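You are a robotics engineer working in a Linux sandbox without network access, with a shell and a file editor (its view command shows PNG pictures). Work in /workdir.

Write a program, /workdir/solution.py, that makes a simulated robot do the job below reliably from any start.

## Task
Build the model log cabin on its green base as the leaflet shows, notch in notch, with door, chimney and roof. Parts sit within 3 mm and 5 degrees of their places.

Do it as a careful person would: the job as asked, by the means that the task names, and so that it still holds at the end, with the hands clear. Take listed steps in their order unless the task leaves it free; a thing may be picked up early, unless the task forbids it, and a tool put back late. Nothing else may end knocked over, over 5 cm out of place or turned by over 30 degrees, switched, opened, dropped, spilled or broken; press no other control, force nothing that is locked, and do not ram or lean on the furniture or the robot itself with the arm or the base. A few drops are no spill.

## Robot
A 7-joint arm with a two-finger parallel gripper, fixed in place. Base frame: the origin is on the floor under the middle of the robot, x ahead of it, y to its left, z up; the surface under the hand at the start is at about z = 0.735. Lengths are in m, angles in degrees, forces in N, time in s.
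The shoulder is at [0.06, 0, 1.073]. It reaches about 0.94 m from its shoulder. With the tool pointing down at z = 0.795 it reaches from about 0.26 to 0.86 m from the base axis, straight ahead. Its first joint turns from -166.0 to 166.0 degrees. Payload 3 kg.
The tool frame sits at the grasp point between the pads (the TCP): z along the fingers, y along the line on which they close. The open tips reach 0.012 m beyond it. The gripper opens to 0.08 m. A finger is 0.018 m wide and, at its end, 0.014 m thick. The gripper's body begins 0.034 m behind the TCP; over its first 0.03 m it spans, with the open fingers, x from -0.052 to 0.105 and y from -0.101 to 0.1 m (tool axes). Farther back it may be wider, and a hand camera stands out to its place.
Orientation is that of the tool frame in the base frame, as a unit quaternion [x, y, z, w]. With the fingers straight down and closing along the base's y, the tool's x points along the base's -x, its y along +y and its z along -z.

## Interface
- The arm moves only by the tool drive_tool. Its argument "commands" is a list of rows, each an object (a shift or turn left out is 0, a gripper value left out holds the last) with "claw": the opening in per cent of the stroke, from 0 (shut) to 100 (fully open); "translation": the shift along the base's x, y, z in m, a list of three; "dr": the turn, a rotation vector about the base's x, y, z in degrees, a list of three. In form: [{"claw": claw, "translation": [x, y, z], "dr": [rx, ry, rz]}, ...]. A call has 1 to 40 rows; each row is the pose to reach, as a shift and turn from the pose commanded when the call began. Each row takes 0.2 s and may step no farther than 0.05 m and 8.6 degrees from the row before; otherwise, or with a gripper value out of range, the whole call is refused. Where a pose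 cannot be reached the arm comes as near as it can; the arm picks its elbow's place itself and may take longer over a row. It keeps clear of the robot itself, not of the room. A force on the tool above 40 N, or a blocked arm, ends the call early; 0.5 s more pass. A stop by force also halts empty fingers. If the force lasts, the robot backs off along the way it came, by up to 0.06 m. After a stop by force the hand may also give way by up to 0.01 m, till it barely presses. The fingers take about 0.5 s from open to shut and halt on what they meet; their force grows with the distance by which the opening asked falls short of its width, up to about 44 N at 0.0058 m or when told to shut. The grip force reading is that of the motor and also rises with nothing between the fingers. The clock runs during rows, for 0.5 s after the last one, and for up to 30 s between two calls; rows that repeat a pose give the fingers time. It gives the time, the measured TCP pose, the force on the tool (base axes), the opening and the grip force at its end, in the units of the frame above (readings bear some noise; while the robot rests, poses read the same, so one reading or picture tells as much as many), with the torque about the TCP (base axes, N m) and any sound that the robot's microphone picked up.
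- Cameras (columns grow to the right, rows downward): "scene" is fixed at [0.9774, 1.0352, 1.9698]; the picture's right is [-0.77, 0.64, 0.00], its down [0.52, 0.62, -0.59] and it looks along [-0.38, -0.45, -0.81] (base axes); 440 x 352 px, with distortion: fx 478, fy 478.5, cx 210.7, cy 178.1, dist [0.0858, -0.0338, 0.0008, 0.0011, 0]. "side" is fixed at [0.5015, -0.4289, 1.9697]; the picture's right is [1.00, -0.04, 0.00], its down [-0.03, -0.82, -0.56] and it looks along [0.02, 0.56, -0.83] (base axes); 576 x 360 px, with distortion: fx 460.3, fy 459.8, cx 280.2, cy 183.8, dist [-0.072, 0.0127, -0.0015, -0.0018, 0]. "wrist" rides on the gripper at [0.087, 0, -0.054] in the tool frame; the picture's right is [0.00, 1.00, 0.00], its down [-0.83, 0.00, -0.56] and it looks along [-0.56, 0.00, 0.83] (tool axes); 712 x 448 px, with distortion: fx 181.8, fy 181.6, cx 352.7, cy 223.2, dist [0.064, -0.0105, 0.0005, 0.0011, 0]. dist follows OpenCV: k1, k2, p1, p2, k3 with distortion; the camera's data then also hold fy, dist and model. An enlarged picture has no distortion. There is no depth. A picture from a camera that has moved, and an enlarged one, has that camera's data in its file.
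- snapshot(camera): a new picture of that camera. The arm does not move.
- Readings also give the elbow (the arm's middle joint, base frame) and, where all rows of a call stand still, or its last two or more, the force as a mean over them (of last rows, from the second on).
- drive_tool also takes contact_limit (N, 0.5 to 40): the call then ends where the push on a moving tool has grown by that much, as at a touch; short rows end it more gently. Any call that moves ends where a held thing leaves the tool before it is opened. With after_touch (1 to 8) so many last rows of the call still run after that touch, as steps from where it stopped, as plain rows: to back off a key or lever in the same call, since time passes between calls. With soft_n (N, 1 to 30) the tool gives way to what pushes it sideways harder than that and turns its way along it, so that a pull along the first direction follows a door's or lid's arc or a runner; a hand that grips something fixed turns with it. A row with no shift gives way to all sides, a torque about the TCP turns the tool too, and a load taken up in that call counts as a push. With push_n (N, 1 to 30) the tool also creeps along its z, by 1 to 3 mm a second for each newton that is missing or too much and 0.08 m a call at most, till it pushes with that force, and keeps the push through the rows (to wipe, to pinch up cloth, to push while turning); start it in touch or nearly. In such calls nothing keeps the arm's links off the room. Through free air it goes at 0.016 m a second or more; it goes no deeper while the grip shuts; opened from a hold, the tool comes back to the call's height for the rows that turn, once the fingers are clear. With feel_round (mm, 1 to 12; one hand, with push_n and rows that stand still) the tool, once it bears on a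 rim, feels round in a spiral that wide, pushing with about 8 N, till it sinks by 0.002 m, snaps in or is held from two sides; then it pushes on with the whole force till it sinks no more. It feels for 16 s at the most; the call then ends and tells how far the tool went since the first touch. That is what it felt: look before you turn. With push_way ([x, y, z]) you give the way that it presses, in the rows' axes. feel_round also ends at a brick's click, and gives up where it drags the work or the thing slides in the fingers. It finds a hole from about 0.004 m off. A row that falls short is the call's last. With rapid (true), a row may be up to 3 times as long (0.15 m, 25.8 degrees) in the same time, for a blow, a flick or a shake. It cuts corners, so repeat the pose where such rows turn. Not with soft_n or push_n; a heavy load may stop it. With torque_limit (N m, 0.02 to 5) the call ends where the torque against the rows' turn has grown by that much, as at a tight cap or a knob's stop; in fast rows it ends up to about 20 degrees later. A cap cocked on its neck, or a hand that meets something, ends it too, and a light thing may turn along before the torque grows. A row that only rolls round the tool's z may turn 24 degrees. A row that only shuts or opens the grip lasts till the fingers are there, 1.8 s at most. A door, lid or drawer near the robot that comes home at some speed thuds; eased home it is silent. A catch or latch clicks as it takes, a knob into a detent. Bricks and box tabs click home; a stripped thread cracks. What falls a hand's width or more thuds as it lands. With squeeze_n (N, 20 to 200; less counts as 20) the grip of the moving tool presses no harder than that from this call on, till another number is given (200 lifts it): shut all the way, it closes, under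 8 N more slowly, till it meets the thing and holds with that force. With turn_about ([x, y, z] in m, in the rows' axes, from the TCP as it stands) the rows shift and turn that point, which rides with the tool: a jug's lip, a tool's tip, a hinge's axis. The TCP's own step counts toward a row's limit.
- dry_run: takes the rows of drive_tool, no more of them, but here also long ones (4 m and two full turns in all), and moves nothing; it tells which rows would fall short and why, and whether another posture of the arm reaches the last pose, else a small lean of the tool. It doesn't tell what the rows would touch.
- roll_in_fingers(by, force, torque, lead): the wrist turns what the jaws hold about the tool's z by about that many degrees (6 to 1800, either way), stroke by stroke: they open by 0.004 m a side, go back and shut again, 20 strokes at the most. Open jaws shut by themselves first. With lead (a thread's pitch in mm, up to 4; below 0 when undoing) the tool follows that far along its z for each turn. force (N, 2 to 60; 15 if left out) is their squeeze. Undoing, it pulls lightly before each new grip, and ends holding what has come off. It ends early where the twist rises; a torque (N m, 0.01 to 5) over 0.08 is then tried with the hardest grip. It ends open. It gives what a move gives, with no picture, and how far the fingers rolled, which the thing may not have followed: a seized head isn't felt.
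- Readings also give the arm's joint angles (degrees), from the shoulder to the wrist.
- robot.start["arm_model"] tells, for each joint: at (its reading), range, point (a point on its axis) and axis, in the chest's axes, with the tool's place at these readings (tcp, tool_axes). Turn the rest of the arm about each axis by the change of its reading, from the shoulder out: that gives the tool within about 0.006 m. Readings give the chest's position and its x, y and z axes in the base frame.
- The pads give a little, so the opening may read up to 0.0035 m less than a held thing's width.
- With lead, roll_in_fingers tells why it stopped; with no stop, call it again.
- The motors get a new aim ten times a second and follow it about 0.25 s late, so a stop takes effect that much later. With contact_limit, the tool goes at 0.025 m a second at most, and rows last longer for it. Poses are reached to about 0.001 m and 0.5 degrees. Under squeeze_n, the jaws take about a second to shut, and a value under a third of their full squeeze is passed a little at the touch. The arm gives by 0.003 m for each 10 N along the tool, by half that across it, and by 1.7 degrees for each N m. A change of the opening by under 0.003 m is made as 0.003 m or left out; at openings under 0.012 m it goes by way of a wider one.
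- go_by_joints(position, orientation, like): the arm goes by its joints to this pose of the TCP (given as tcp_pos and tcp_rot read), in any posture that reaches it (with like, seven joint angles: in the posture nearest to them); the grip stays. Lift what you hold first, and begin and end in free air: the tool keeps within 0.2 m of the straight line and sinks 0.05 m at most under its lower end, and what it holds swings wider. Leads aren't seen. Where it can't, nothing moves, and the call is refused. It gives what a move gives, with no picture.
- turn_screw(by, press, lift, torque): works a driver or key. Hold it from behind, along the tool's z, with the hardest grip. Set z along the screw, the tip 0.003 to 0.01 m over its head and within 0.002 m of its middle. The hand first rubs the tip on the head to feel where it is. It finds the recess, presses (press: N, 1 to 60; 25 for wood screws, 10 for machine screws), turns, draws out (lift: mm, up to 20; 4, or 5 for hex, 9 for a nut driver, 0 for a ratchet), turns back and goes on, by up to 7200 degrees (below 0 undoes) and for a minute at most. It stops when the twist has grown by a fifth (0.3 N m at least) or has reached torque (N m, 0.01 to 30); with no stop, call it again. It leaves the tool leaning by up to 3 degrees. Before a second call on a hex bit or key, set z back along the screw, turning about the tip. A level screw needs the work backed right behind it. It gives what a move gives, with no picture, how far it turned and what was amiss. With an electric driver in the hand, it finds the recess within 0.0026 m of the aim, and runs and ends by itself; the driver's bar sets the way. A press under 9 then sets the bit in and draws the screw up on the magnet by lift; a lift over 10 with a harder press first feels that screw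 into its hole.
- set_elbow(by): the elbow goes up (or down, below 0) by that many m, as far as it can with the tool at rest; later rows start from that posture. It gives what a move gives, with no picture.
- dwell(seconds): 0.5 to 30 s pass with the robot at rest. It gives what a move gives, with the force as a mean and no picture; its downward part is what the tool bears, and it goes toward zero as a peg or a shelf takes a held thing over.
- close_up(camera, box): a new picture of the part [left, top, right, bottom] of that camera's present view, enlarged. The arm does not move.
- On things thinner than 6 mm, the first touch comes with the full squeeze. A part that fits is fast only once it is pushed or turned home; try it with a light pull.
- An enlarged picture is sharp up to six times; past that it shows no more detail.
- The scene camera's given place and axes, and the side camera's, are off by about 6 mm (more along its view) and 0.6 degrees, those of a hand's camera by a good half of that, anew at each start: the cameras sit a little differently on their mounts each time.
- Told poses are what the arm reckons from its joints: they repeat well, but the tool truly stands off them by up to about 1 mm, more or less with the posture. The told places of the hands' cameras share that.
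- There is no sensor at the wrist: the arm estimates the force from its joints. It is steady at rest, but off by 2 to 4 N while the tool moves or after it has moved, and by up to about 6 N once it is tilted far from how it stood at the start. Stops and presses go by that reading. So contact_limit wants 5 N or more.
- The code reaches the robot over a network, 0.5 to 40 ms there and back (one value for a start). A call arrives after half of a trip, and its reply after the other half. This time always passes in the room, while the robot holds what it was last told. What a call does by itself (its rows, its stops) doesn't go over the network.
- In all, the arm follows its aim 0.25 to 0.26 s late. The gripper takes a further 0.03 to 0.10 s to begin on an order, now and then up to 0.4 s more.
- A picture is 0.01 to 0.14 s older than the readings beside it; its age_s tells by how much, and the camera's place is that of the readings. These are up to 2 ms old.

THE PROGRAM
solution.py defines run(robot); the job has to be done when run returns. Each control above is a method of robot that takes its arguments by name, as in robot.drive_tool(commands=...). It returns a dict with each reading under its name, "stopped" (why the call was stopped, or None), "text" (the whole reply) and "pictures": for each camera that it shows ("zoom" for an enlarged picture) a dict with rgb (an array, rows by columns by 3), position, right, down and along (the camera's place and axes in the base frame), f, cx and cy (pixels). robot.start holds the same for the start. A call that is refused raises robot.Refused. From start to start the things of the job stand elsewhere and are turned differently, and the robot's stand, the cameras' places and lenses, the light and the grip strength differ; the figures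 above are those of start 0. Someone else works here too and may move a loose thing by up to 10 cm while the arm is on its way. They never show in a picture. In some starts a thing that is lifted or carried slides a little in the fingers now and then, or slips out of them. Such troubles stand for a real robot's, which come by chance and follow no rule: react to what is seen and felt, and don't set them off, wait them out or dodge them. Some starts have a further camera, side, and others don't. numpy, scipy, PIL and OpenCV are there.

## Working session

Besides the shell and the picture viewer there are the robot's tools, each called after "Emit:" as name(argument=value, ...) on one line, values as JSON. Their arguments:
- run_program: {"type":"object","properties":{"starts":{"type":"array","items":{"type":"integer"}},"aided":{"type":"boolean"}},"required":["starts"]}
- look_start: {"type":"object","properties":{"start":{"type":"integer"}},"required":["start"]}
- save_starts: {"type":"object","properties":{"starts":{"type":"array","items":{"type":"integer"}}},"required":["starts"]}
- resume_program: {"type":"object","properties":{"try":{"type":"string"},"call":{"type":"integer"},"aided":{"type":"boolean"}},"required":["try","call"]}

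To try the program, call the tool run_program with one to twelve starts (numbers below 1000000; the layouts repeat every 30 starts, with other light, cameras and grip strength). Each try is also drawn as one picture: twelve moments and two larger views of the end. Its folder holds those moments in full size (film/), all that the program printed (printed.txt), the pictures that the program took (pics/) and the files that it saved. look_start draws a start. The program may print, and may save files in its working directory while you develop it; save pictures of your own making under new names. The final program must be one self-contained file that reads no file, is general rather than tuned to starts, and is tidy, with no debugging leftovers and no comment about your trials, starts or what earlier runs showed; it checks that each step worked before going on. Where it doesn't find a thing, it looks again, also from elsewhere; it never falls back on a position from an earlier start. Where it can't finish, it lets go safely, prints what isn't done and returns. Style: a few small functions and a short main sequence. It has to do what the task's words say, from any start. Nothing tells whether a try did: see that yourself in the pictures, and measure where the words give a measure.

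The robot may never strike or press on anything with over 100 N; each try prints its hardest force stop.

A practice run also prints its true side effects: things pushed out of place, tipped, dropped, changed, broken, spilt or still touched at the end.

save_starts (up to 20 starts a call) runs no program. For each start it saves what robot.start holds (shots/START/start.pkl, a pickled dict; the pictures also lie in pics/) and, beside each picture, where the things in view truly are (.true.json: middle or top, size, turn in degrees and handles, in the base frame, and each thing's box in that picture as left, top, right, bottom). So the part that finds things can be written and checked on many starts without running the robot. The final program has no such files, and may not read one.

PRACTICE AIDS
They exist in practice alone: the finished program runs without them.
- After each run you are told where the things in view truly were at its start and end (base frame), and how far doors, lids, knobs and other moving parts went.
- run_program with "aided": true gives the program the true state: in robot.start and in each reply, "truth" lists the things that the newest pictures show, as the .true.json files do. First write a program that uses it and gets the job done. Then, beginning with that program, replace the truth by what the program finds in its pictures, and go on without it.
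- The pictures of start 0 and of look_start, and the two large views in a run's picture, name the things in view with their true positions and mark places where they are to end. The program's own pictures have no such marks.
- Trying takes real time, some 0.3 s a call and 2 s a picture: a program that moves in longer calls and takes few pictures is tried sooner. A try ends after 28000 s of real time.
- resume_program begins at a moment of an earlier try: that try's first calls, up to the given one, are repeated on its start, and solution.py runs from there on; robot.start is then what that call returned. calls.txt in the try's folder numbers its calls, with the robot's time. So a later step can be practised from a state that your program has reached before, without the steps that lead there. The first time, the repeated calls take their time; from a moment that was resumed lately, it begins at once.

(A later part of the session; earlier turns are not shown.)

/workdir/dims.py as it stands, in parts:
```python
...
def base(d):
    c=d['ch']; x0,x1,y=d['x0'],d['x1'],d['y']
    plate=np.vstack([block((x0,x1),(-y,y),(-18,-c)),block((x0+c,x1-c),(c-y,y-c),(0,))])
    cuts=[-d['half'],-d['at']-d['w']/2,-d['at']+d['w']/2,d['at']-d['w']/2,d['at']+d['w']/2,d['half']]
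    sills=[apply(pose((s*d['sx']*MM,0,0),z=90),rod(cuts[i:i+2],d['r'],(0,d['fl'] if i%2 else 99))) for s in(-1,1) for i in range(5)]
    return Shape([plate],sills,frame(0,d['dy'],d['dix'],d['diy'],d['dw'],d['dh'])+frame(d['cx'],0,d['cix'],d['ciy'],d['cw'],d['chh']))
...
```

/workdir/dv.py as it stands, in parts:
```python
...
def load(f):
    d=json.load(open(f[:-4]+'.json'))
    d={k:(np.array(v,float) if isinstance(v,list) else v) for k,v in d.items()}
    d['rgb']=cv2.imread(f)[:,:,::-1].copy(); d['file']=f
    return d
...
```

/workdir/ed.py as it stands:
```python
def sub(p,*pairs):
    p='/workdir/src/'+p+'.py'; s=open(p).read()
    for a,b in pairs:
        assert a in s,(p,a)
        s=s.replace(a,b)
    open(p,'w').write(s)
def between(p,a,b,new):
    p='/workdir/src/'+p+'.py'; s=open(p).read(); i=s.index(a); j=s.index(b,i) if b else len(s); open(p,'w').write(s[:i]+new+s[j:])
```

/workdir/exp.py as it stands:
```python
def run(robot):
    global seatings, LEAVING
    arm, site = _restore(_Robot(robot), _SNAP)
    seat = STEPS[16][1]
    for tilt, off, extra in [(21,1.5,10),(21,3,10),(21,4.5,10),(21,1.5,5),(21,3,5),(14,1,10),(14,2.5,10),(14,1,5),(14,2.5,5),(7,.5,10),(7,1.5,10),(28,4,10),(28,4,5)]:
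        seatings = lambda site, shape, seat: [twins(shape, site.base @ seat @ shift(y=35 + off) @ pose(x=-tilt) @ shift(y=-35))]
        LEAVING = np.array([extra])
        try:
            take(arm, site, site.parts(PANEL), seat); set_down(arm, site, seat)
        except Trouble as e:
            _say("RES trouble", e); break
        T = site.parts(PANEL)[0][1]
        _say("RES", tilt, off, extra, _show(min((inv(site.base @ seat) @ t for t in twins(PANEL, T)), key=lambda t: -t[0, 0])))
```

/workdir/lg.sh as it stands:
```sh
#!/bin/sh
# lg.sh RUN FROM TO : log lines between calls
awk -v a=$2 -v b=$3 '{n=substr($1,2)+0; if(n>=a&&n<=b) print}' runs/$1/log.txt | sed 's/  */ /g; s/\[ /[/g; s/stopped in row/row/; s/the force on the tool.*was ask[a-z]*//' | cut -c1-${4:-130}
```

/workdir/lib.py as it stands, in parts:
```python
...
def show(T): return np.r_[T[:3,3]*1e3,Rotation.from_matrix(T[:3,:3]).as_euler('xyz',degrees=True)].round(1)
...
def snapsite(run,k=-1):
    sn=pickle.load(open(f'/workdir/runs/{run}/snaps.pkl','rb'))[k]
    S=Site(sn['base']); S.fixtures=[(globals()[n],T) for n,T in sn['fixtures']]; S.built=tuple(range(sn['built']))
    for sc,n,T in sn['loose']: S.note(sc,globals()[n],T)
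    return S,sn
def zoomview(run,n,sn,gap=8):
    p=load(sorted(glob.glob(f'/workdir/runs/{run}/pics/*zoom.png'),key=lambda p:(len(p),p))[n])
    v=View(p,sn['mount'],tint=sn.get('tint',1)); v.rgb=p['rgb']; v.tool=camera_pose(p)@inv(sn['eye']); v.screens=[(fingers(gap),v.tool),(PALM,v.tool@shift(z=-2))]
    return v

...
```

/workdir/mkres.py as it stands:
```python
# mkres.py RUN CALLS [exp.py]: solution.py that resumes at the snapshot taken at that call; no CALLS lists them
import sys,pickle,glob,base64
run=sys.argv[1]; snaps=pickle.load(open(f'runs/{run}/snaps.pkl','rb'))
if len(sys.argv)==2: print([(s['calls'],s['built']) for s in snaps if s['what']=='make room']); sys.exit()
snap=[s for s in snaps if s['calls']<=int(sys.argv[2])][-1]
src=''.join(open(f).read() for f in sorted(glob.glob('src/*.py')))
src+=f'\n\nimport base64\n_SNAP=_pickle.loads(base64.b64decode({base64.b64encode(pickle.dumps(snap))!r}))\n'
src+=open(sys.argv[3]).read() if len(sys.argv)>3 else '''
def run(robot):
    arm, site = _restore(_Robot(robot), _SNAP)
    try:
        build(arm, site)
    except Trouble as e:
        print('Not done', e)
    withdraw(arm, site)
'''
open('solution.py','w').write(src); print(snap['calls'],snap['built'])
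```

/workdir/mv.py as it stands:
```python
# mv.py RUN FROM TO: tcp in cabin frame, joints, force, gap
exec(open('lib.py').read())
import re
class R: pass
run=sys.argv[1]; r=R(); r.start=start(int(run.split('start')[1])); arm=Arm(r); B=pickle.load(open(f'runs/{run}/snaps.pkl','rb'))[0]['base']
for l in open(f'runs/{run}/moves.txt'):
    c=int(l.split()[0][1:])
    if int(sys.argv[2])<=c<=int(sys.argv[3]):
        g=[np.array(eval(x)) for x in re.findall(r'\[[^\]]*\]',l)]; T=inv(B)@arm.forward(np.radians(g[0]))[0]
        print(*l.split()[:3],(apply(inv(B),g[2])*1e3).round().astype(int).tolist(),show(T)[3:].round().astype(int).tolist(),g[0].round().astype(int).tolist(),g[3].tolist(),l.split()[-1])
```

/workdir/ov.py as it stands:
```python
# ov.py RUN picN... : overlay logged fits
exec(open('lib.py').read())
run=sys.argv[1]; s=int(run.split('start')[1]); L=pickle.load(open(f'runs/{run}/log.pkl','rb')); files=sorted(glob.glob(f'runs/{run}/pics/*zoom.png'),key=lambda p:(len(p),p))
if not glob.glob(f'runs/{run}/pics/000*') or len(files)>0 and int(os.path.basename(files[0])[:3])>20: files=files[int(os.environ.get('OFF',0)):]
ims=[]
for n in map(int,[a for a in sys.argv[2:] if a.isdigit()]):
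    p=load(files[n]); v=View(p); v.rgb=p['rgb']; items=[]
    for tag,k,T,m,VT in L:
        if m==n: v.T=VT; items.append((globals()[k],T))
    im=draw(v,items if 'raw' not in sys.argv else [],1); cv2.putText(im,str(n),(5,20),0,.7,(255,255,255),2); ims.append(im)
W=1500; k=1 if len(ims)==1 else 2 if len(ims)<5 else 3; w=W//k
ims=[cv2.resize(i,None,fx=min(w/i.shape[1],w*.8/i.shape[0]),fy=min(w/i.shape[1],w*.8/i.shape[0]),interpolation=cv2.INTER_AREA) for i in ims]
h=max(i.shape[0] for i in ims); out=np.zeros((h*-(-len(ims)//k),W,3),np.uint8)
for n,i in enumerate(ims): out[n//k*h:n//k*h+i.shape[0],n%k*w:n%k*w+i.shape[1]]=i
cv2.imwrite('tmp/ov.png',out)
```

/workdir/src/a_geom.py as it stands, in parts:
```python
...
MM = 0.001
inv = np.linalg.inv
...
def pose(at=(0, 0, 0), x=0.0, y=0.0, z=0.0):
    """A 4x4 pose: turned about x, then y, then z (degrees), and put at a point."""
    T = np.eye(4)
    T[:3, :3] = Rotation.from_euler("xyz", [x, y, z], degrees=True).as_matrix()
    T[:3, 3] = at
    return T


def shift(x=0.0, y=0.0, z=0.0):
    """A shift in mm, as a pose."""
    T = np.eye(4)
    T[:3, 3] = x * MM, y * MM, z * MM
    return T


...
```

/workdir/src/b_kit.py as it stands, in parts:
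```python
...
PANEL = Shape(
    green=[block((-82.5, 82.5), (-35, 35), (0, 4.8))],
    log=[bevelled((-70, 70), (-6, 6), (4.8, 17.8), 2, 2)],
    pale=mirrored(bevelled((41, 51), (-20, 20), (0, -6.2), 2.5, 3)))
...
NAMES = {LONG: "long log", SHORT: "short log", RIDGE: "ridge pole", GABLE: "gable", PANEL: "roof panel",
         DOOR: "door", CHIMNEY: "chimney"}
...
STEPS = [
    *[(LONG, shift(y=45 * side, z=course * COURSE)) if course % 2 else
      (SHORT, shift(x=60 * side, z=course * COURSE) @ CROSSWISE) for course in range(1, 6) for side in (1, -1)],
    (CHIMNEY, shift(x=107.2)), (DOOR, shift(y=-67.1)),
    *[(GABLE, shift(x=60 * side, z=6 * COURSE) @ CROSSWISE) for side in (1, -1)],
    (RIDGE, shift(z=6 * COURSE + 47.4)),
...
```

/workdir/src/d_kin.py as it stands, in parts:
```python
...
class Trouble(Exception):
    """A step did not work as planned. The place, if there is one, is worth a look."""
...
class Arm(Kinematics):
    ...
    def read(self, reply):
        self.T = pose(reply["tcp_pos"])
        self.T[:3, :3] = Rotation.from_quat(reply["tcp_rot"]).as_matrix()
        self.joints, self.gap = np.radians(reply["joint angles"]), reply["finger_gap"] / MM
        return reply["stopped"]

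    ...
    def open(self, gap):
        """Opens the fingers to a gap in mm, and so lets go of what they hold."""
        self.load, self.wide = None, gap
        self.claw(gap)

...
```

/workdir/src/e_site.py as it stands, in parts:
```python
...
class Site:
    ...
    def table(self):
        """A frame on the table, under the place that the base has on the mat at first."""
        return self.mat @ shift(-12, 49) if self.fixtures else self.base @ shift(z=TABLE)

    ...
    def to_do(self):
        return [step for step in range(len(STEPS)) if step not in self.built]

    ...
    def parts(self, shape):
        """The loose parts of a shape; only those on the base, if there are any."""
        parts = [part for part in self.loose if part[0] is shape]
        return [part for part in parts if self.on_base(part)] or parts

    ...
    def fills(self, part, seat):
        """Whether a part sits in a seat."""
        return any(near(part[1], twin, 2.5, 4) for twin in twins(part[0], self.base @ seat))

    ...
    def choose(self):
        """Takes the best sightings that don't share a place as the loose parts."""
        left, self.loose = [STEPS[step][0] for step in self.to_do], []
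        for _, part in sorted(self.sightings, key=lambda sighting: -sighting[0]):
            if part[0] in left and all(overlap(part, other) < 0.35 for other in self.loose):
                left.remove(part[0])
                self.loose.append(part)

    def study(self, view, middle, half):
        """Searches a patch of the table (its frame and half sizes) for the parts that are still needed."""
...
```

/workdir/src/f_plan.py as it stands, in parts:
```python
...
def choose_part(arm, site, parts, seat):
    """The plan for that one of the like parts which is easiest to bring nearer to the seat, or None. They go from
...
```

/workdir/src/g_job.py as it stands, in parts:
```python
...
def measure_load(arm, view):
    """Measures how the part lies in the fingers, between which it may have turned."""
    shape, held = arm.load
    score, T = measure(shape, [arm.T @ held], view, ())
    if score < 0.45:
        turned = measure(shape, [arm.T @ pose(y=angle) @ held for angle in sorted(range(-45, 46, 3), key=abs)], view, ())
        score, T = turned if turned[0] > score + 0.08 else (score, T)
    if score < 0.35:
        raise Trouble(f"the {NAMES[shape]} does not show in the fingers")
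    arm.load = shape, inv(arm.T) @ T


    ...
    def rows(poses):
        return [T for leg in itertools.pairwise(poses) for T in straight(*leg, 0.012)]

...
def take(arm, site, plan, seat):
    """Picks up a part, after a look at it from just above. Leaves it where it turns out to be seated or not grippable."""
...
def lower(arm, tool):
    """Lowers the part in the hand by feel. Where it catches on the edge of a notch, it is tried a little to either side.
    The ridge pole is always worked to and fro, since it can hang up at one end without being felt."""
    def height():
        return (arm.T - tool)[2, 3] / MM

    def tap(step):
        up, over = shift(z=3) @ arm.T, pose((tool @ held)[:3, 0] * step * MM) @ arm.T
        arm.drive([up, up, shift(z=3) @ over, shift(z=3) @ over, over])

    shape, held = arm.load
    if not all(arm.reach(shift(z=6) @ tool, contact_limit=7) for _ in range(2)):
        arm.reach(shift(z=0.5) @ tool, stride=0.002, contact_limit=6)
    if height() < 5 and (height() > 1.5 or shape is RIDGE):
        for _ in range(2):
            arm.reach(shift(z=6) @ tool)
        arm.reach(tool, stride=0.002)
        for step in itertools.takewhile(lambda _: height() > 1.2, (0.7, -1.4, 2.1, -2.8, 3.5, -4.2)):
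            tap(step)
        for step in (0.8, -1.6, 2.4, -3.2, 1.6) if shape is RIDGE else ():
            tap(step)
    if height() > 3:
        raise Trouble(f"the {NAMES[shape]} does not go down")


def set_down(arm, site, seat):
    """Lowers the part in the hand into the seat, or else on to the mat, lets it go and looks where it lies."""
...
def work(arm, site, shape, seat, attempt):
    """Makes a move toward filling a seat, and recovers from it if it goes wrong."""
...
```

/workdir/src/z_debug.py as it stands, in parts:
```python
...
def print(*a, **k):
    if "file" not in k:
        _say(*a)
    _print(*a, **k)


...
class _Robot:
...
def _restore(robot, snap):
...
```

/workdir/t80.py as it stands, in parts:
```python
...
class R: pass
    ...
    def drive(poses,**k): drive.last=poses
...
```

Emit:
resume_program(try="059_start236", call=535, aided=true)

```text
start 236: the program ran to its end; ended at 981 s after 97 calls; force stops 0; side effects: none; picture: runs/060_start236/film.png
truly, at the start (base frame, m): model cabin base middle [0.505, 0.312, 0.759], turned -45.0 degrees; long toy log middle [0.226, 0.329, 0.756], turned 153.0 degrees; long toy log middle [0.25, 0.398, 0.756], turned -45.0 degrees; short toy log middle [0.554, 0.023, 0.756], turned -45.0 degrees; short toy log middle [0.589, 0.059, 0.756], turned -45.0 degrees; long toy log middle [0.285, 0.434, 0.756], turned -45.0 degrees; long toy log middle [0.32, 0.469, 0.756], turned -45.0 degrees; short toy log middle [0.668, 0.057, 0.756], turned -38.0 degrees; short toy log middle [0.66, 0.13, 0.756], turned -45.0 degrees; long toy log middle [0.356, 0.504, 0.756], turned -45.0 degrees; long toy log middle [0.355, 0.733, 0.747], turned -38.0 degrees; toy gable middle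 [0.794, 0.098, 0.775], turned -134.0 degrees; toy roof panel middle [0.118, 0.603, 0.752], turned -93.0 degrees; toy gable middle [0.73, 0.2, 0.775], turned -45.0 degrees; toy roof panel middle [0.71, -0.114, 0.752], turned 55.0 degrees; toy ridge pole middle [0.391, 0.2, 0.752], turned -45.0 degrees
truly, at the end (base frame, m): model cabin base middle [0.505, 0.312, 0.759], turned -45.0 degrees; long toy log middle [0.527, 0.354, 0.799], turned 135.0 degrees; long toy log middle [0.463, 0.29, 0.774], turned -45.0 degrees; short toy log middle [0.539, 0.28, 0.811], turned -135.0 degrees; short toy log middle [0.453, 0.365, 0.786], turned -135.0 degrees; long toy log middle [0.527, 0.353, 0.774], turned -45.0 degrees; long toy log middle [0.464, 0.29, 0.823], turned 135.0 degrees; short toy log middle [0.538, 0.28, 0.786], turned 45.0 degrees; short toy log middle [0.454, 0.364, 0.811], turned -135.0 degrees; long toy log middle [0.528, 0.354, 0.823], turned -45.0 degrees; long toy log middle [0.464, 0.29, 0.799], turned -45.0 degrees; toy gable middle [0.539, 0.279, 0.855], turned -135.0 degrees; toy roof panel middle [0.462, 0.289, 0.872], turned 135.0 degrees; toy gable middle [0.454, 0.365, 0.855], turned 45.0 degrees; toy roof panel middle [0.53, 0.355, 0.872], turned 135.0 degrees; toy ridge pole middle [0.496, 0.322, 0.883], turned -45.0 degrees
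```

```bash
cd /workdir; ./lg.sh 060_start236 0 2000 170 | grep -v "shows\|base"; python mkres.py 059_start235; python mkres.py 059_start241; cat exp_one.py
```

```text
c535 sight roof panel 0.78 [459. -156.5 -15.9 3.7 -5.2 100.2] pic2
c537 take roof panel 0 [460.9 -157.8 2.7 176.5 5.4 -80. ] [-0. 0. 19. 180. 0. 180.] 
c540 load roof panel 0.71 [459.3 -156.3 23.8 4.3 -4.8 100.3] [0. -0.2 -0.6 -0.5 0.4 0.3] pic3
c546 load roof panel 0.76 [0.7 43.3 132.2 28.9 0.2 -179.6] [0. -0.4 -0.2 0. 0.1 -0.2] pic4
c549 down roof panel 0 [0.6 44. 106.5 28.8 0.1 179.9] [0.4 0.1 -0.4 0.1 0.2 0. ] 
c552 seated roof panel 0.79 [0.2 44.5 104.7 29.2 -0.1 179.8] [-0.2 -1.4 -0.3 0.3 -0.1 0. ] pic5
c557 sight roof panel 0.71 [-246.6 95.2 -1.2 141.5 0.2 -3.9] pic6
c559 take roof panel 0 [-291.7 106.7 12.9 179.9 -8.3 -93.6] [-46. 1.2 -16.4 0. -30. 90. ] 
c562 load roof panel 0.59 [-246.9 95.8 38.8 141.8 -0.1 -3.9] [-0.7 0.3 0.2 0.1 -0.1 0.4] pic7
c567 load roof panel 0.46 [-325.9 -47.4 24.3 -179.7 -0.2 29.8] [0.3 -0.4 0.4 0.1 -0. -0. ] pic8
c570 down roof panel 0 [-326.3 -48.1 0. 179.9 0.3 29.8] [-0.4 0.4 -0.3 -0.3 0.1 0.1] 
c573 seated roof panel 0.66 [-326.5 -48.4 -0.1 179.9 -0. 30. ] [-0.8 0. -0.1 -0.1 0. -0.2] pic9
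c578 sight roof panel 0.58 [-326.2 -48.1 -0.7 179.8 -0.3 30. ] pic10
c580 take roof panel 0 [-388.8 -84.2 -0.8 179.7 -45.1 30.1] [-72.8 0. -0.4 0. 45. 0. ] 
c583 load roof panel 0.63 [-326.3 -48.4 40.3 -179.7 -0.4 30. ] [0.6 0. -0.9 0.3 0.1 0.2] pic11
c589 load roof panel 0.38 [-351.9 -50.5 78.1 -0.5 59.6 149.9] [1. 0. -0.3 -0.2 -0.3 -0.2] pic12
c589 load roof panel 0.38 [-351.9 -50.5 78.1 -0.5 59.5 149.9] [1.2 0. -0.3 -0.2 -0.3 -0.2] pic12
c592 down roof panel 0 [-352.6 -50.9 53.9 -0.2 60.1 150. ] [-0.6 0.5 0.1 -0.3 0.1 -0.2] 
c603 sight roof panel 0.79 [-331.1 -68.8 -12.1 -0.3 -0.3 146.9] pic14
c605 take roof panel 0 [-329.3 -69.3 10.7 -179.8 15.4 -33. ] [-2.1 0. 22.7 180. 15. 180. ] 
c608 load roof panel 0.65 [-330.8 -69.2 27.6 0. -0.1 147. ] [0.6 0.1 -0.4 -0.2 -0.1 -0. ] pic15
c613 load roof panel 0.74 [-0.8 -44.9 135.4 -22.1 0.4 179.9] [-0.5 0.3 0.1 0.2 0.1 -0.1] pic16
c616 down roof panel 0 [-0.7 -45. 109.8 -21.8 0.1 180. ] [-0.5 0.2 -0.2 -0.1 0. -0.1] 
c619 seated roof panel 0.82 [0. -44.5 104.8 -28.9 0.1 179.8] [-0.1 1.7 -4.8 -7. 0.2 -0.1] pic17
[(25, 0), (49, 1), (72, 2), (91, 3), (116, 4), (139, 5), (181, 6), (202, 7), (225, 8), (243, 9), (264, 10), (289, 11), (311, 12), (332, 13), (352, 14), (376, 15), (399, 16)]
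[(28, 0), (48, 1), (70, 2), (90, 3), (113, 4), (134, 5), (175, 6), (199, 7), (222, 8), (244, 9), (290, 10), (312, 11), (334, 12), (355, 13), (375, 14), (398, 15), (419, 16)]
def run(robot):
    arm, site = _restore(_Robot(robot), _SNAP)
    shape, seat = STEPS[site.to_do[0]]
    for attempt in range(3):
        if not any(site.fills(part, seat) for part in site.parts(shape)):
            work(arm, site, shape, seat, attempt)
```

View /workdir/runs/060_start236/film.png

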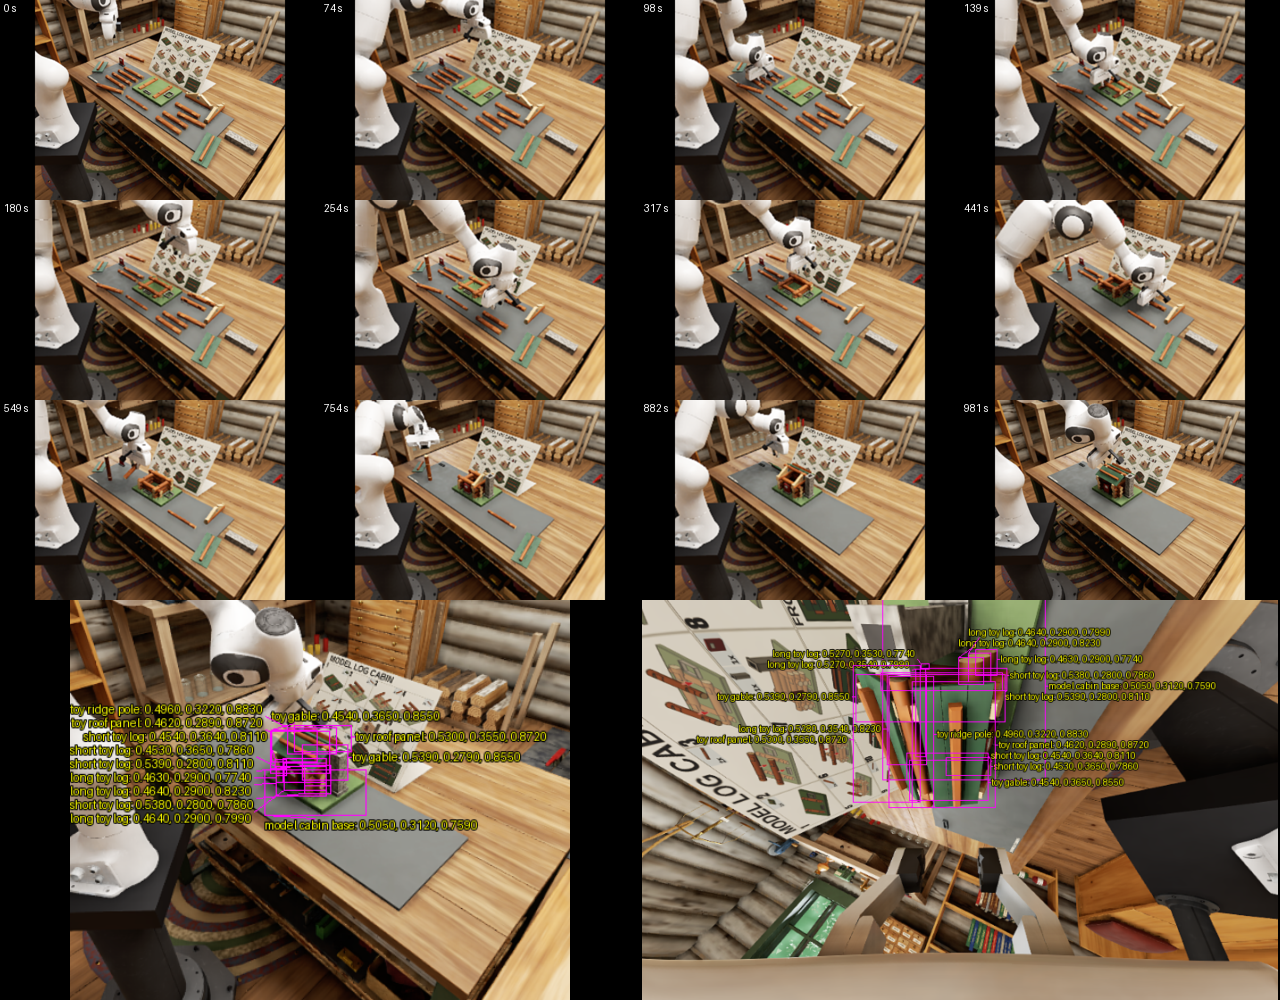

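```bash
cd /workdir && python mkres.py 059_start235 352 exp_one.py; OFF=0 python ov.py 060_start236 8 12
```

```text
352 14
```

Emit:
resume_program(try="059_start235", call=352, aided=true)

```text
start 235: the program ran to its end; ended at 565 s after 29 calls; force stops 0; side effects: none; picture: runs/061_start235/film.png
truly, at the start (base frame, m): model cabin base middle [0.364, 0.454, 0.759], turned -45.0 degrees; long toy log middle [0.171, 0.328, 0.747], turned -36.0 degrees; long toy log middle [0.108, 0.54, 0.756], turned -45.0 degrees; short toy log middle [0.459, 0.105, 0.756], turned 145.0 degrees; short toy log middle [0.448, 0.2, 0.756], turned -45.0 degrees; long toy log middle [0.143, 0.575, 0.756], turned -45.0 degrees; long toy log middle [0.179, 0.61, 0.756], turned -45.0 degrees; short toy log middle [0.483, 0.236, 0.756], turned -45.0 degrees; short toy log middle [0.518, 0.271, 0.756], turned -45.0 degrees; long toy log middle [0.214, 0.646, 0.756], turned -45.0 degrees; long toy log middle [0.276, 0.771, 0.752], turned -141.0 degrees; toy gable middle [0.554, 0.306, 0.775], turned -45.0 degrees; toy roof panel middle [-0.017, 0.731, 0.752], turned -161.0 degrees; toy gable middle [0.589, 0.342, 0.775], turned -45.0 degrees; toy roof panel middle [0.599, 0.094, 0.752], turned -29.0 degrees; toy ridge pole middle [0.25, 0.342, 0.752], turned -45.0 degrees
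truly, at the end (base frame, m): model cabin base middle [0.364, 0.454, 0.759], turned -45.0 degrees; long toy log middle [0.386, 0.495, 0.823], turned -45.0 degrees; long toy log middle [0.386, 0.495, 0.799], turned -45.0 degrees; short toy log middle [0.312, 0.506, 0.811], turned 45.0 degrees; short toy log middle [0.397, 0.421, 0.811], turned -135.0 degrees; long toy log middle [0.322, 0.432, 0.774], turned -45.0 degrees; long toy log middle [0.322, 0.432, 0.799], turned -45.0 degrees; short toy log middle [0.311, 0.506, 0.786], turned -135.0 degrees; short toy log middle [0.396, 0.421, 0.786], turned -135.0 degrees; long toy log middle [0.322, 0.432, 0.823], turned -45.0 degrees; long toy log middle [0.386, 0.496, 0.774], turned -45.0 degrees; toy gable middle [0.396, 0.421, 0.855], turned -135.0 degrees; toy roof panel middle [-0.017, 0.731, 0.752], turned -161.0 degrees; toy gable middle [0.312, 0.506, 0.855], turned -135.0 degrees; toy roof panel middle [0.599, 0.094, 0.752], turned -29.0 degrees; toy ridge pole middle [0.354, 0.463, 0.883], turned -45.0 degrees
```

View /workdir/tmp/ov.png

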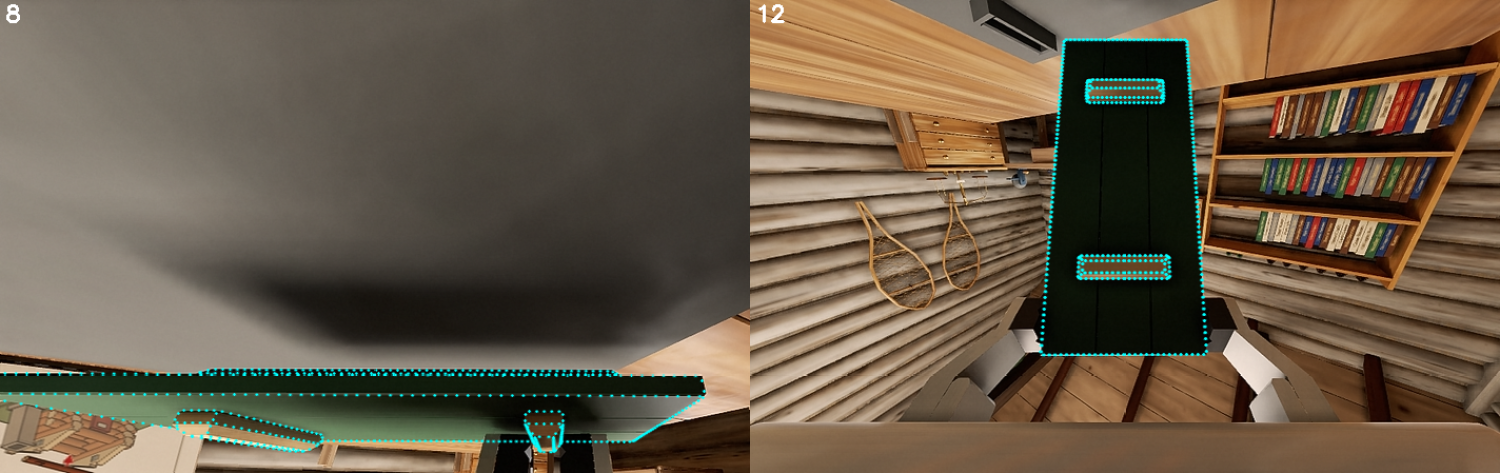

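```bash
cd /workdir && export OMP_NUM_THREADS=1 OPENBLAS_NUM_THREADS=1 && python mv.py 061_start235 366 380; cat > tmp/e.py <<'E'
from ed import *
sub('g_job',('''    """Measures how the part lies in the fingers, between which it may have turned."""''','''    """Measures how the part lies in the fingers, between which it may have turned. A panel's shaded side shows little paint."""'''),
('''    if score < 0.35:
        raise Trouble(f"the {NAMES[shape]} does not show''','''    if score < (0.15 if shape is PANEL else 0.35):
        raise Trouble(f"the {NAMES[shape]} does not show'''))
E
PYTHONPATH=. python tmp/e.py
cat > t96.py <<'E'
exec(open('lib.py').read())
for s in range(231,243):
    run=f'059_start{s}'; S,sn=snapsite(run,0); B=inv(S.base); S.sightings=[]; S.built=tuple(range(15)); S.choose(); n=2
    for x, wide in ((-340, 280), (350, 280), (0, 170)):
        for row, half in ((-110, (wide, 145)), (120, (280, 150))):
            if n<7: S.study(zoomview(run,n,sn,80),S.table@shift(x,row),half)
            n+=1
    L=sorted(S.sightings,key=lambda x:-x[0])
    print(s,'up',[round(float(sc),2) for sc,p in L if p[1][2,2]>0][:4],'over',[(round(float(sc),2),show(B@p[1])[:2].round().tolist()) for sc,p in L if p[1][2,2]<0][:3],flush=True)
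E
python t96.py; python mkres.py 059_start241 375 exp_one.py
```

```text
c366 drive 546.0 [1, -1, 155] [-180, 0, 0] [66, 13, -9, 127, 3, 40, -79] [0.6, 0.5, -0.8] 0.0146
c368 drive 548.1 [-1, 0, 154] [-179, 0, 0] [66, 12, -8, 128, 3, 38, -80] [0.1, -1.0, 0.2] 0.0146
c369 drive 549.6 [0, -1, 136] [-178, 0, 0] [69, 14, -12, 129, 4, 36, -80] [-0.5, -0.4, 0.5] 0.0146
c370 drive 550.9 [0, -1, 131] [-178, 0, 0] [69, 15, -11, 129, 5, 35, -81] [-0.4, 0.9, 0.4] 0.0146
c371 drive 551.8 [-1, -1, 136] [-179, 0, 0] [69, 15, -11, 128, 5, 36, -81] [0.4, 0.2, 0.2] 0.0146
c372 drive 552.8 [0, 0, 136] [-178, 0, 0] [69, 15, -11, 128, 4, 36, -81] [-0.8, 0.1, 0.1] 0.0146
c373 drive 554.1 [0, -1, 130] [-178, 0, 0] [69, 15, -11, 129, 5, 35, -80] [-1.1, -0.7, 0.4] 0.0146
c374 drive 555.8 [0, -1, 130] [-178, 0, 0] [69, 15, -11, 129, 4, 35, -80] [-0.1, 1.0, 1.9] 0.0146
c375 drive 557.6 [-1, -1, 132] [-178, 0, 0] [68, 15, -11, 129, 5, 35, -80] [0.3, -1.0, 4.0] 0.0146
c376 drive 559.3 [1, -1, 132] [-178, 0, 0] [68, 15, -11, 129, 4, 35, -80] [-0.6, 0.2, 3.3] 0.0146
c377 drive 561.0 [-2, -1, 132] [-178, 0, 0] [68, 15, -10, 129, 4, 35, -80] [-0.1, -1.3, 3.5] 0.0146
c378 drive 562.8 [0, -1, 131] [-178, 0, 0] [68, 15, -11, 129, 4, 35, -80] [0.7, 1.2, 3.0] 0.0146
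c379 drive 563.9 [0, -1, 130] [-179, 0, 0] [68, 15, -10, 128, 5, 36, -80] [-0.8, 0.0, 1.8] 0.0346
c380 drive 565.0 [0, -2, 190] [-179, 0, 0] [68, 8, -10, 127, 2, 43, -78] [-0.9, -0.4, 1.9] 0.0346
231 up [0.6, 0.58, 0.2, 0.19] over [(0.28, [124.0, -29.0]), (0.24, [118.0, 20.0]), (0.23, [-460.0, -25.0])]
232 up [0.59, 0.57, 0.22, 0.21] over [(0.23, [-458.0, -26.0]), (0.22, [450.0, -74.0]), (0.2, [-458.0, -25.0])]
233 up [0.62, 0.57, 0.23, 0.22] over [(0.32, [118.0, 19.0]), (0.31, [122.0, -28.0]), (0.25, [-418.0, -163.0])]
234 up [0.63, 0.58, 0.19, 0.19] over [(0.23, [120.0, 19.0]), (0.2, [-482.0, -106.0]), (0.2, [-434.0, -130.0])]
235 up [0.63, 0.61, 0.22, 0.21] over [(0.28, [121.0, 14.0]), (0.22, [-466.0, -110.0]), (0.22, [116.0, 59.0])]
236 up [0.69, 0.63, 0.22, 0.2] over [(0.28, [117.0, 20.0]), (0.26, [116.0, 20.0]), (0.25, [-442.0, -92.0])]
237 up [0.65, 0.62, 0.26, 0.21] over [(0.25, [118.0, 21.0]), (0.24, [454.0, -39.0]), (0.23, [117.0, 20.0])]
238 up [0.55, 0.53, 0.29, 0.21] over [(0.22, [-453.0, -145.0]), (0.19, [412.0, -84.0]), (0.17, [-420.0, -63.0])]
239 up [0.6, 0.57, 0.24, 0.22] over [(0.18, [416.0, -182.0]), (0.15, [-522.0, -32.0]), (0.15, [445.0, -219.0])]
240 up [0.64, 0.59, 0.22, 0.22] over [(0.29, [119.0, 19.0]), (0.26, [117.0, 20.0]), (0.24, [-500.0, 11.0])]
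241 up [0.63, 0.6, 0.22, 0.2] over [(0.3, [124.0, -30.0]), (0.3, [120.0, 15.0]), (0.17, [443.0, -126.0])]
242 up [0.62, 0.6, 0.29, 0.23] over [(0.24, [119.0, 19.0]), (0.23, [111.0, -61.0]), (0.21, [-454.0, -190.0])]
375 14
```

Emit:
resume_program(try="059_start241", call=375, aided=true)

```text
start 241: the program ran to its end; ended at 591 s after 29 calls; force stops 0; side effects: none; picture: runs/062_start241/film.png
truly, at the start (base frame, m): model cabin base middle [0.541, 0.348, 0.759], turned -45.0 degrees; long toy log middle [0.323, 0.246, 0.747], turned 138.0 degrees; long toy log middle [0.285, 0.433, 0.756], turned -45.0 degrees; short toy log middle [0.589, 0.059, 0.756], turned -45.0 degrees; short toy log middle [0.624, 0.094, 0.756], turned -45.0 degrees; long toy log middle [0.32, 0.469, 0.756], turned -45.0 degrees; long toy log middle [0.356, 0.504, 0.756], turned -45.0 degrees; short toy log middle [0.66, 0.129, 0.756], turned -45.0 degrees; short toy log middle [0.695, 0.165, 0.756], turned -45.0 degrees; long toy log middle [0.391, 0.54, 0.756], turned -45.0 degrees; long toy log middle [0.426, 0.575, 0.756], turned -45.0 degrees; toy gable middle [0.73, 0.2, 0.775], turned -45.0 degrees; toy roof panel middle [0.087, 0.647, 0.747], turned -147.0 degrees; toy gable middle [0.766, 0.235, 0.775], turned -45.0 degrees; toy roof panel middle [0.795, -0.04, 0.752], turned -172.0 degrees; toy ridge pole middle [0.426, 0.235, 0.752], turned -45.0 degrees
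truly, at the end (base frame, m): model cabin base middle [0.541, 0.347, 0.759], turned -45.0 degrees; long toy log middle [0.499, 0.325, 0.823], turned 135.0 degrees; long toy log middle [0.499, 0.325, 0.774], turned -45.0 degrees; short toy log middle [0.489, 0.4, 0.811], turned -135.0 degrees; short toy log middle [0.488, 0.4, 0.786], turned -135.0 degrees; long toy log middle [0.563, 0.389, 0.774], turned -45.0 degrees; long toy log middle [0.563, 0.389, 0.799], turned -45.0 degrees; short toy log middle [0.574, 0.315, 0.811], turned -135.0 degrees; short toy log middle [0.573, 0.315, 0.786], turned -135.0 degrees; long toy log middle [0.499, 0.326, 0.799], turned -45.0 degrees; long toy log middle [0.563, 0.389, 0.823], turned -46.0 degrees; toy gable middle [0.573, 0.315, 0.855], turned -135.0 degrees; toy roof panel middle [0.087, 0.647, 0.747], turned -147.0 degrees; toy gable middle [0.489, 0.401, 0.855], turned -135.0 degrees; toy roof panel middle [0.795, -0.04, 0.752], turned -172.0 degrees; toy ridge pole middle [0.531, 0.357, 0.883], turned -45.0 degrees
```

```bash
cd /workdir && cat > t97.py <<'E'
import re,sys,pickle,numpy as np
np.set_printoptions(suppress=True)
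run=sys.argv[1]; B=np.linalg.inv(pickle.load(open(f'runs/{run}/snaps.pkl','rb'))[-1]['base'])
for l in open(f'runs/{run}/moves.txt'):
    c=int(l.split()[0][1:])
    if int(sys.argv[2])<=c<=int(sys.argv[3]):
        L=[eval(x) for x in re.findall(r'\[.*?\]',l)]
        print(c,((B@np.r_[L[2],1])[:3]*1e3).round(1),(B[:3,:3]@L[3]).round(1))
E
python t97.py 061_start235 369 379; ./lg.sh 061_start235 360 400 150 | grep ridge; python t97.py 059_start235 369 374; echo; python t97.py 062_start241 392 403;  ./lg.sh 062_start241 385 420 150 | grep ridge; python t97.py 059_start241 394 396
```

```text
369 [  0.1  -1.1 136.2] [-0.1 -0.6  0.5]
370 [ -0.3  -1.2 131.2] [-0.9  0.4  0.4]
371 [ -0.6  -0.7 135.8] [0.1 0.4 0.2]
372 [ -0.2  -0.2 135.7] [-0.6 -0.5  0.1]
373 [ -0.2  -1.2 130.3] [-0.3 -1.3  0.4]
374 [ -0.   -0.8 130.2] [-0.8  0.6  1.9]
375 [ -1.3  -0.8 131.9] [ 0.9 -0.5  4. ]
376 [  1.1  -1.2 131.6] [-0.6 -0.3  3.3]
377 [ -1.8  -0.9 132. ] [ 0.8 -1.   3.5]
378 [ -0.2  -0.8 131.1] [-0.4  1.3  3. ]
379 [ -0.   -0.9 130.1] [-0.6 -0.6  1.8]
c362 load ridge pole 0.69 [-265.1 -77.7 31.4 -4.9 -0.2 -0.1] [0.3 -0.2 0.1 4.7 0. 0.1] pic2
c367 load ridge pole 0.67 [1. -0.7 146.5 -1.1 -0.3 0. ] [0.1 0.1 0. -1. 0.2 -0. ] pic3
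c378 down ridge pole 0 [0.3 0.1 123. 0.2 -0.3 -0.3] [0.1 -0. -1. 0.2 0.3 0.3] 
c381 seated ridge pole 0.72 [0.1 0.2 122.1 -3. -0.3 -0.3] [0.2 -0.1 0.3 -3. -0.3 -0.2] pic4
369 [  0.9  -1.5 136.4] [ 0.5 -0.5  1.6]
370 [  1.5  -1.6 131.9] [-1.1  0.3  3.9]
371 [  1.3  -2.2 134.9] [0.1 1.1 0.5]
372 [  0.5  -1.5 135.7] [-1.3  0.4 -1.3]
373 [  0.9  -2.1 131.4] [-1.2  0.4  3.6]
374 [  1.2  -2.  130.4] [-2.3  1.   1.6]

392 [ -0.7   0.1 136.3] [-1.4  2.1 -0. ]
393 [ -0.6   0.5 130.1] [-0.8  3.   0.5]
394 [ -0.6   0.3 135.1] [-1.8  2.7 -1.7]
395 [ -0.3   1.1 136.4] [-2.1  3.  -1.6]
396 [ -0.8   0.2 130.1] [-2.1  2.5 -1.3]
397 [  0.4   0.7 130. ] [-1.2  1.3  0.4]
398 [ -1.5   0.2 130. ] [ 0.1  1.8 -0.1]
399 [  0.4   0.2 130. ] [-0.8  0.4 -0.2]
400 [ -2.2   0.2 130. ] [ 0.9 -1.1 -0.3]
401 [ -0.1   0.4 129.9] [-0.8  0.6 -1.8]
402 [ -0.3   0.1 128.9] [-0.6  0.8 -1.6]
403 [ -1.1   3.1 189.4] [-0.4  0.8  0.4]
c385 load ridge pole 0.66 [-369.4 -79.6 30.5 -1.4 -0.1 -89.8] [0.6 0.1 0.4 1.2 0.1 -0.1] pic1
c390 load ridge pole 0.69 [-0.3 -0.1 146.5 1.3 -0.2 -0.1] [0.1 0.4 -0.4 1.2 0.2 0.2] pic2
c401 down ridge pole 0 [0.6 -0.2 122. -0.5 -0.1 -0.2] [0.4 0.2 -0.2 -0.5 0.1 0.2] 
c404 seated ridge pole 0.7 [0.2 -0.3 121.5 -1.8 -0. -0.2] [0.1 -0.5 -0.2 -1.8 -0. -0.2] pic3
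394 [ -0.2  -0.8 135.4] [-1.5  2.6 -2. ]
395 [ -0.2  -0.5 130.6] [-0.9  3.1  0.8]
396 [ -0.4  -0.6 129.6] [-1.   3.1 -1.1]
```

```bash
cd /workdir && cat > tmp/e.py <<'E'
from ed import *
sub('g_job',('''        up, over = shift(z=3) @ arm.T, pose((tool @ held)[:3, 0] * step * MM) @ arm.T
        arm.drive([up, up, shift(z=3) @ over, shift(z=3) @ over, over])
''','''        up, over = shift(z=max(height(), 0) + 1.3), pose((tool @ held)[:3, 0] * step * MM) @ arm.T
        arm.drive([up @ arm.T, up @ arm.T, up @ over, up @ over, over])
'''))
E
PYTHONPATH=. python tmp/e.py
cat > exp_ridge.py <<'E'

def run(robot):
    arm, site = _restore(_Robot(robot), _SNAP)
    shape, seat = STEPS[site.to_do[0]]
    plain = globals()['lower']
    for off in (0, 1.2, -1.2, 0.8, -0.8, 1.6):
        globals()['lower'] = lambda arm, tool: plain(arm, pose(site.base[:3, 0] * off * MM) @ tool)
        if not any(site.fills(p, seat) for p in site.parts(shape)):
            work(arm, site, shape, seat, 0)
        else:
            take(arm, site, choose_part(arm, site, site.parts(shape), seat), None)
            set_down(arm, site, seat)
        t = [t for t in robot.snapshot(camera="wrist")["truth"] if "ridge" in t["name"] or "gable" in t["name"]]
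        print(off, [{k: v for k, v in x.items() if k in ("centre", "middle", "tilt")} for x in t])
E
python mkres.py 059_start235 352 exp_ridge.py
```

```text
352 14
```

Emit:
resume_program(try="059_start235", call=352, aided=true)

```text
start 235: the program ran to its end; ended at 723 s after 163 calls; force stops 0; side effects: none; picture: runs/063_start235/film.png
truly, at the start (base frame, m): model cabin base middle [0.364, 0.454, 0.759], turned -45.0 degrees; long toy log middle [0.171, 0.328, 0.747], turned -36.0 degrees; long toy log middle [0.108, 0.54, 0.756], turned -45.0 degrees; short toy log middle [0.459, 0.105, 0.756], turned 145.0 degrees; short toy log middle [0.448, 0.2, 0.756], turned -45.0 degrees; long toy log middle [0.143, 0.575, 0.756], turned -45.0 degrees; long toy log middle [0.179, 0.61, 0.756], turned -45.0 degrees; short toy log middle [0.483, 0.236, 0.756], turned -45.0 degrees; short toy log middle [0.518, 0.271, 0.756], turned -45.0 degrees; long toy log middle [0.214, 0.646, 0.756], turned -45.0 degrees; long toy log middle [0.276, 0.771, 0.752], turned -141.0 degrees; toy gable middle [0.554, 0.306, 0.775], turned -45.0 degrees; toy roof panel middle [-0.017, 0.731, 0.752], turned -161.0 degrees; toy gable middle [0.589, 0.342, 0.775], turned -45.0 degrees; toy roof panel middle [0.599, 0.094, 0.752], turned -29.0 degrees; toy ridge pole middle [0.25, 0.342, 0.752], turned -45.0 degrees
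truly, at the end (base frame, m): model cabin base middle [0.364, 0.454, 0.759], turned -45.0 degrees; long toy log middle [0.388, 0.496, 0.823], turned -45.0 degrees; long toy log middle [0.386, 0.495, 0.799], turned -45.0 degrees; short toy log middle [0.313, 0.507, 0.811], turned 45.0 degrees; short toy log middle [0.398, 0.422, 0.811], turned -135.0 degrees; long toy log middle [0.322, 0.432, 0.774], turned -45.0 degrees; long toy log middle [0.322, 0.432, 0.799], turned -45.0 degrees; short toy log middle [0.312, 0.506, 0.786], turned -135.0 degrees; short toy log middle [0.396, 0.422, 0.786], turned -135.0 degrees; long toy log middle [0.324, 0.432, 0.823], turned -45.0 degrees; long toy log middle [0.386, 0.496, 0.774], turned -45.0 degrees; toy gable middle [0.398, 0.421, 0.855], turned -135.0 degrees; toy roof panel middle [-0.017, 0.731, 0.752], turned -161.0 degrees; toy gable middle [0.312, 0.506, 0.855], turned -135.0 degrees; toy roof panel middle [0.599, 0.094, 0.752], turned -30.0 degrees; toy ridge pole middle [0.355, 0.463, 0.883], turned -45.0 degrees
0 [{'centre': [0.396, 0.421, 0.855], 'tilt': 0}, {'centre': [0.312, 0.506, 0.855], 'tilt': 0}, {'centre': [0.354, 0.463, 0.883], 'tilt': 0}]
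1.2 [{'centre': [0.397, 0.421, 0.855], 'tilt': 0}, {'centre': [0.312, 0.505, 0.855], 'tilt': 0}, {'centre': [0.354, 0.462, 0.883], 'tilt': 0}]
-1.2 [{'centre': [0.397, 0.421, 0.855], 'tilt': 0}, {'centre': [0.312, 0.506, 0.855], 'tilt': 0}, {'centre': [0.355, 0.463, 0.883], 'tilt': 0}]
0.8 [{'centre': [0.398, 0.421, 0.855], 'tilt': 0}, {'centre': [0.313, 0.506, 0.855], 'tilt': 0}, {'centre': [0.355, 0.463, 0.883], 'tilt': 0}]
-0.8 [{'centre': [0.397, 0.421, 0.855], 'tilt': 0}, {'centre': [0.313, 0.506, 0.855], 'tilt': 0}, {'centre': [0.355, 0.463, 0.883], 'tilt': 0}]
1.6 [{'centre': [0.398, 0.421, 0.855], 'tilt': 0}, {'centre': [0.312, 0.506, 0.855], 'tilt': 0}, {'centre': [0.355, 0.463, 0.883], 'tilt': 0}]
```

```bash
cd /workdir && sed -i 's/for step in (0.8, -1.6, 2.4, -3.2, 1.6) if shape is RIDGE/for step in (0.7, -1.4, 2.1, -2.8, 1.4) if shape is RIDGE/' src/g_job.py && cat > t98.py <<'E'
import re,sys,pickle,glob,numpy as np
np.set_printoptions(suppress=True); n=0; rows=[]
for d in sorted(glob.glob('runs/0[45]*')):
    if int(d[5:8]) not in (40,46,47,48,50,51,54,59): continue
    try: snaps=pickle.load(open(f'{d}/snaps.pkl','rb'))
    except Exception: continue
    n+=1; B=np.linalg.inv(snaps[-1]['base']); M={}
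    for l in open(f'{d}/moves.txt'): M[int(l.split()[0][1:])]=[eval(x) for x in re.findall(r'\[.*?\]',l)][2]
    log=open(f'{d}/log.txt').read()
    for m in re.finditer(r'c(\d+) Trying again: the ([a-z ]+) slipped',log):
        c=int(m[1]); later=[s['calls'] for s in snaps if s['calls']>c]; step=[s['built'] for s in snaps if s['calls']<=c][-1]
        rows.append((m[2],d[5:],step,((B@np.r_[M[c],1])[:3]*1e3).round().astype(int).tolist(),(later[0]-c) if later else 'FAIL' if 'Not done' in log else 'end'))
print(n,len(rows))
for r in sorted(rows): print(*r)
E
python t98.py
```

```text
96 70
chimney 054_start222 10 [374, 28, 118] FAIL
door 046_start43 11 [-380, 47, 147] 179
door 059_start236 11 [-203, -7, 151] 25
gable 040_start51 12 [215, 30, 63] 56
gable 040_start51 12 [215, 30, 64] 42
gable 046_start65 13 [258, -160, 159] 31
gable 046_start66 12 [289, 80, 63] 192
gable 047_start77 12 [-247, -79, 200] 84
gable 047_start77 13 [263, 123, 34] 57
gable 047_start77 13 [263, 134, 210] 76
gable 048_start122 12 [272, -46, 212] 298
gable 048_start145 12 [331, 2, 148] 53
gable 048_start145 13 [251, -62, 188] 93
gable 048_start145 13 [335, 52, 41] 118
gable 050_start200 12 [216, 80, 195] 27
long log 040_start37 0 [-127, -27, 42] 48
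long log 040_start37 5 [-228, 28, 38] 38
long log 040_start51 0 [-125, 0, 42] 28
long log 046_start43 9 [-227, -70, 37] 134
long log 046_start65 5 [-227, -22, 40] 26
long log 046_start66 4 [-227, 31, 39] 64
long log 046_start66 4 [-1, 45, 84] 24
long log 047_start70 1 [-264, -70, 38] 53
long log 047_start70 1 [-222, -55, 41] 30
long log 047_start70 8 [-235, -176, 34] 200
long log 047_start77 4 [-227, -78, 23] 40
long log 047_start77 8 [-227, -92, 13] 30
long log 047_start86 9 [-391, 170, 25] 65
long log 047_start89 9 [-142, -165, 31] FAIL
long log 048_start121 1 [-243, -75, 38] 38
long log 048_start121 1 [-226, -68, 42] 62
long log 048_start122 0 [-151, -18, 42] 39
long log 048_start137 8 [-228, -19, 91] 36
long log 048_start140 0 [-123, -1, 40] 32
long log 050_start202 0 [-190, -42, 43] 84
long log 050_start208 4 [-68, 23, 67] 29
long log 051_start200 5 [-234, -157, 9] 37
long log 051_start204 0 [-228, -71, 37] 28
long log 051_start214 0 [-162, -23, 42] 38
long log 054_start221 9 [-228, -21, 90] 49
ridge pole 050_start208 14 [-11, -199, 24] FAIL
ridge pole 051_start204 5 [-118, -156, 8] 51
ridge pole 051_start213 14 [0, 0, 162] 107
ridge pole 054_start225 14 [380, -19, 173] 30
ridge pole 059_start233 1 [-284, -68, 50] 28
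roof panel 040_start37 16 [-380, -100, 52] end
roof panel 040_start49 15 [-407, -52, 167] 25
roof panel 046_start64 16 [440, -52, 47] end
roof panel 046_start65 16 [448, -54, 48] end
roof panel 048_start140 15 [-463, -146, 152] 29
roof panel 051_start200 16 [-460, -145, 46] end
roof panel 059_start232 16 [448, -95, 150] end
roof panel 059_start236 15 [-248, 42, 164] 105
short log 040_start43 2 [252, -170, 38] 75
short log 046_start43 2 [172, -73, 53] 28
short log 046_start68 2 [254, -171, 39] 32
short log 046_start68 3 [184, -21, 38] 31
short log 046_start68 6 [284, -75, 96] 26
short log 047_start77 2 [252, -71, 42] 27
short log 047_start82 6 [254, -89, 38] 76
short log 048_start130 6 [251, -79, 37] 457
short log 050_start202 3 [185, -19, 42] 43
short log 051_start200 3 [254, -119, 39] 32
short log 051_start200 6 [252, -71, 82] 65
short log 051_start210 6 [252, -71, 42] 33
short log 051_start214 2 [183, -21, 38] 72
short log 054_start221 3 [253, -72, 42] 47
short log 054_start223 2 [184, -21, 41] 33
short log 054_start223 3 [252, -120, 38] 32
short log 054_start225 7 [252, -94, 98] 32
```

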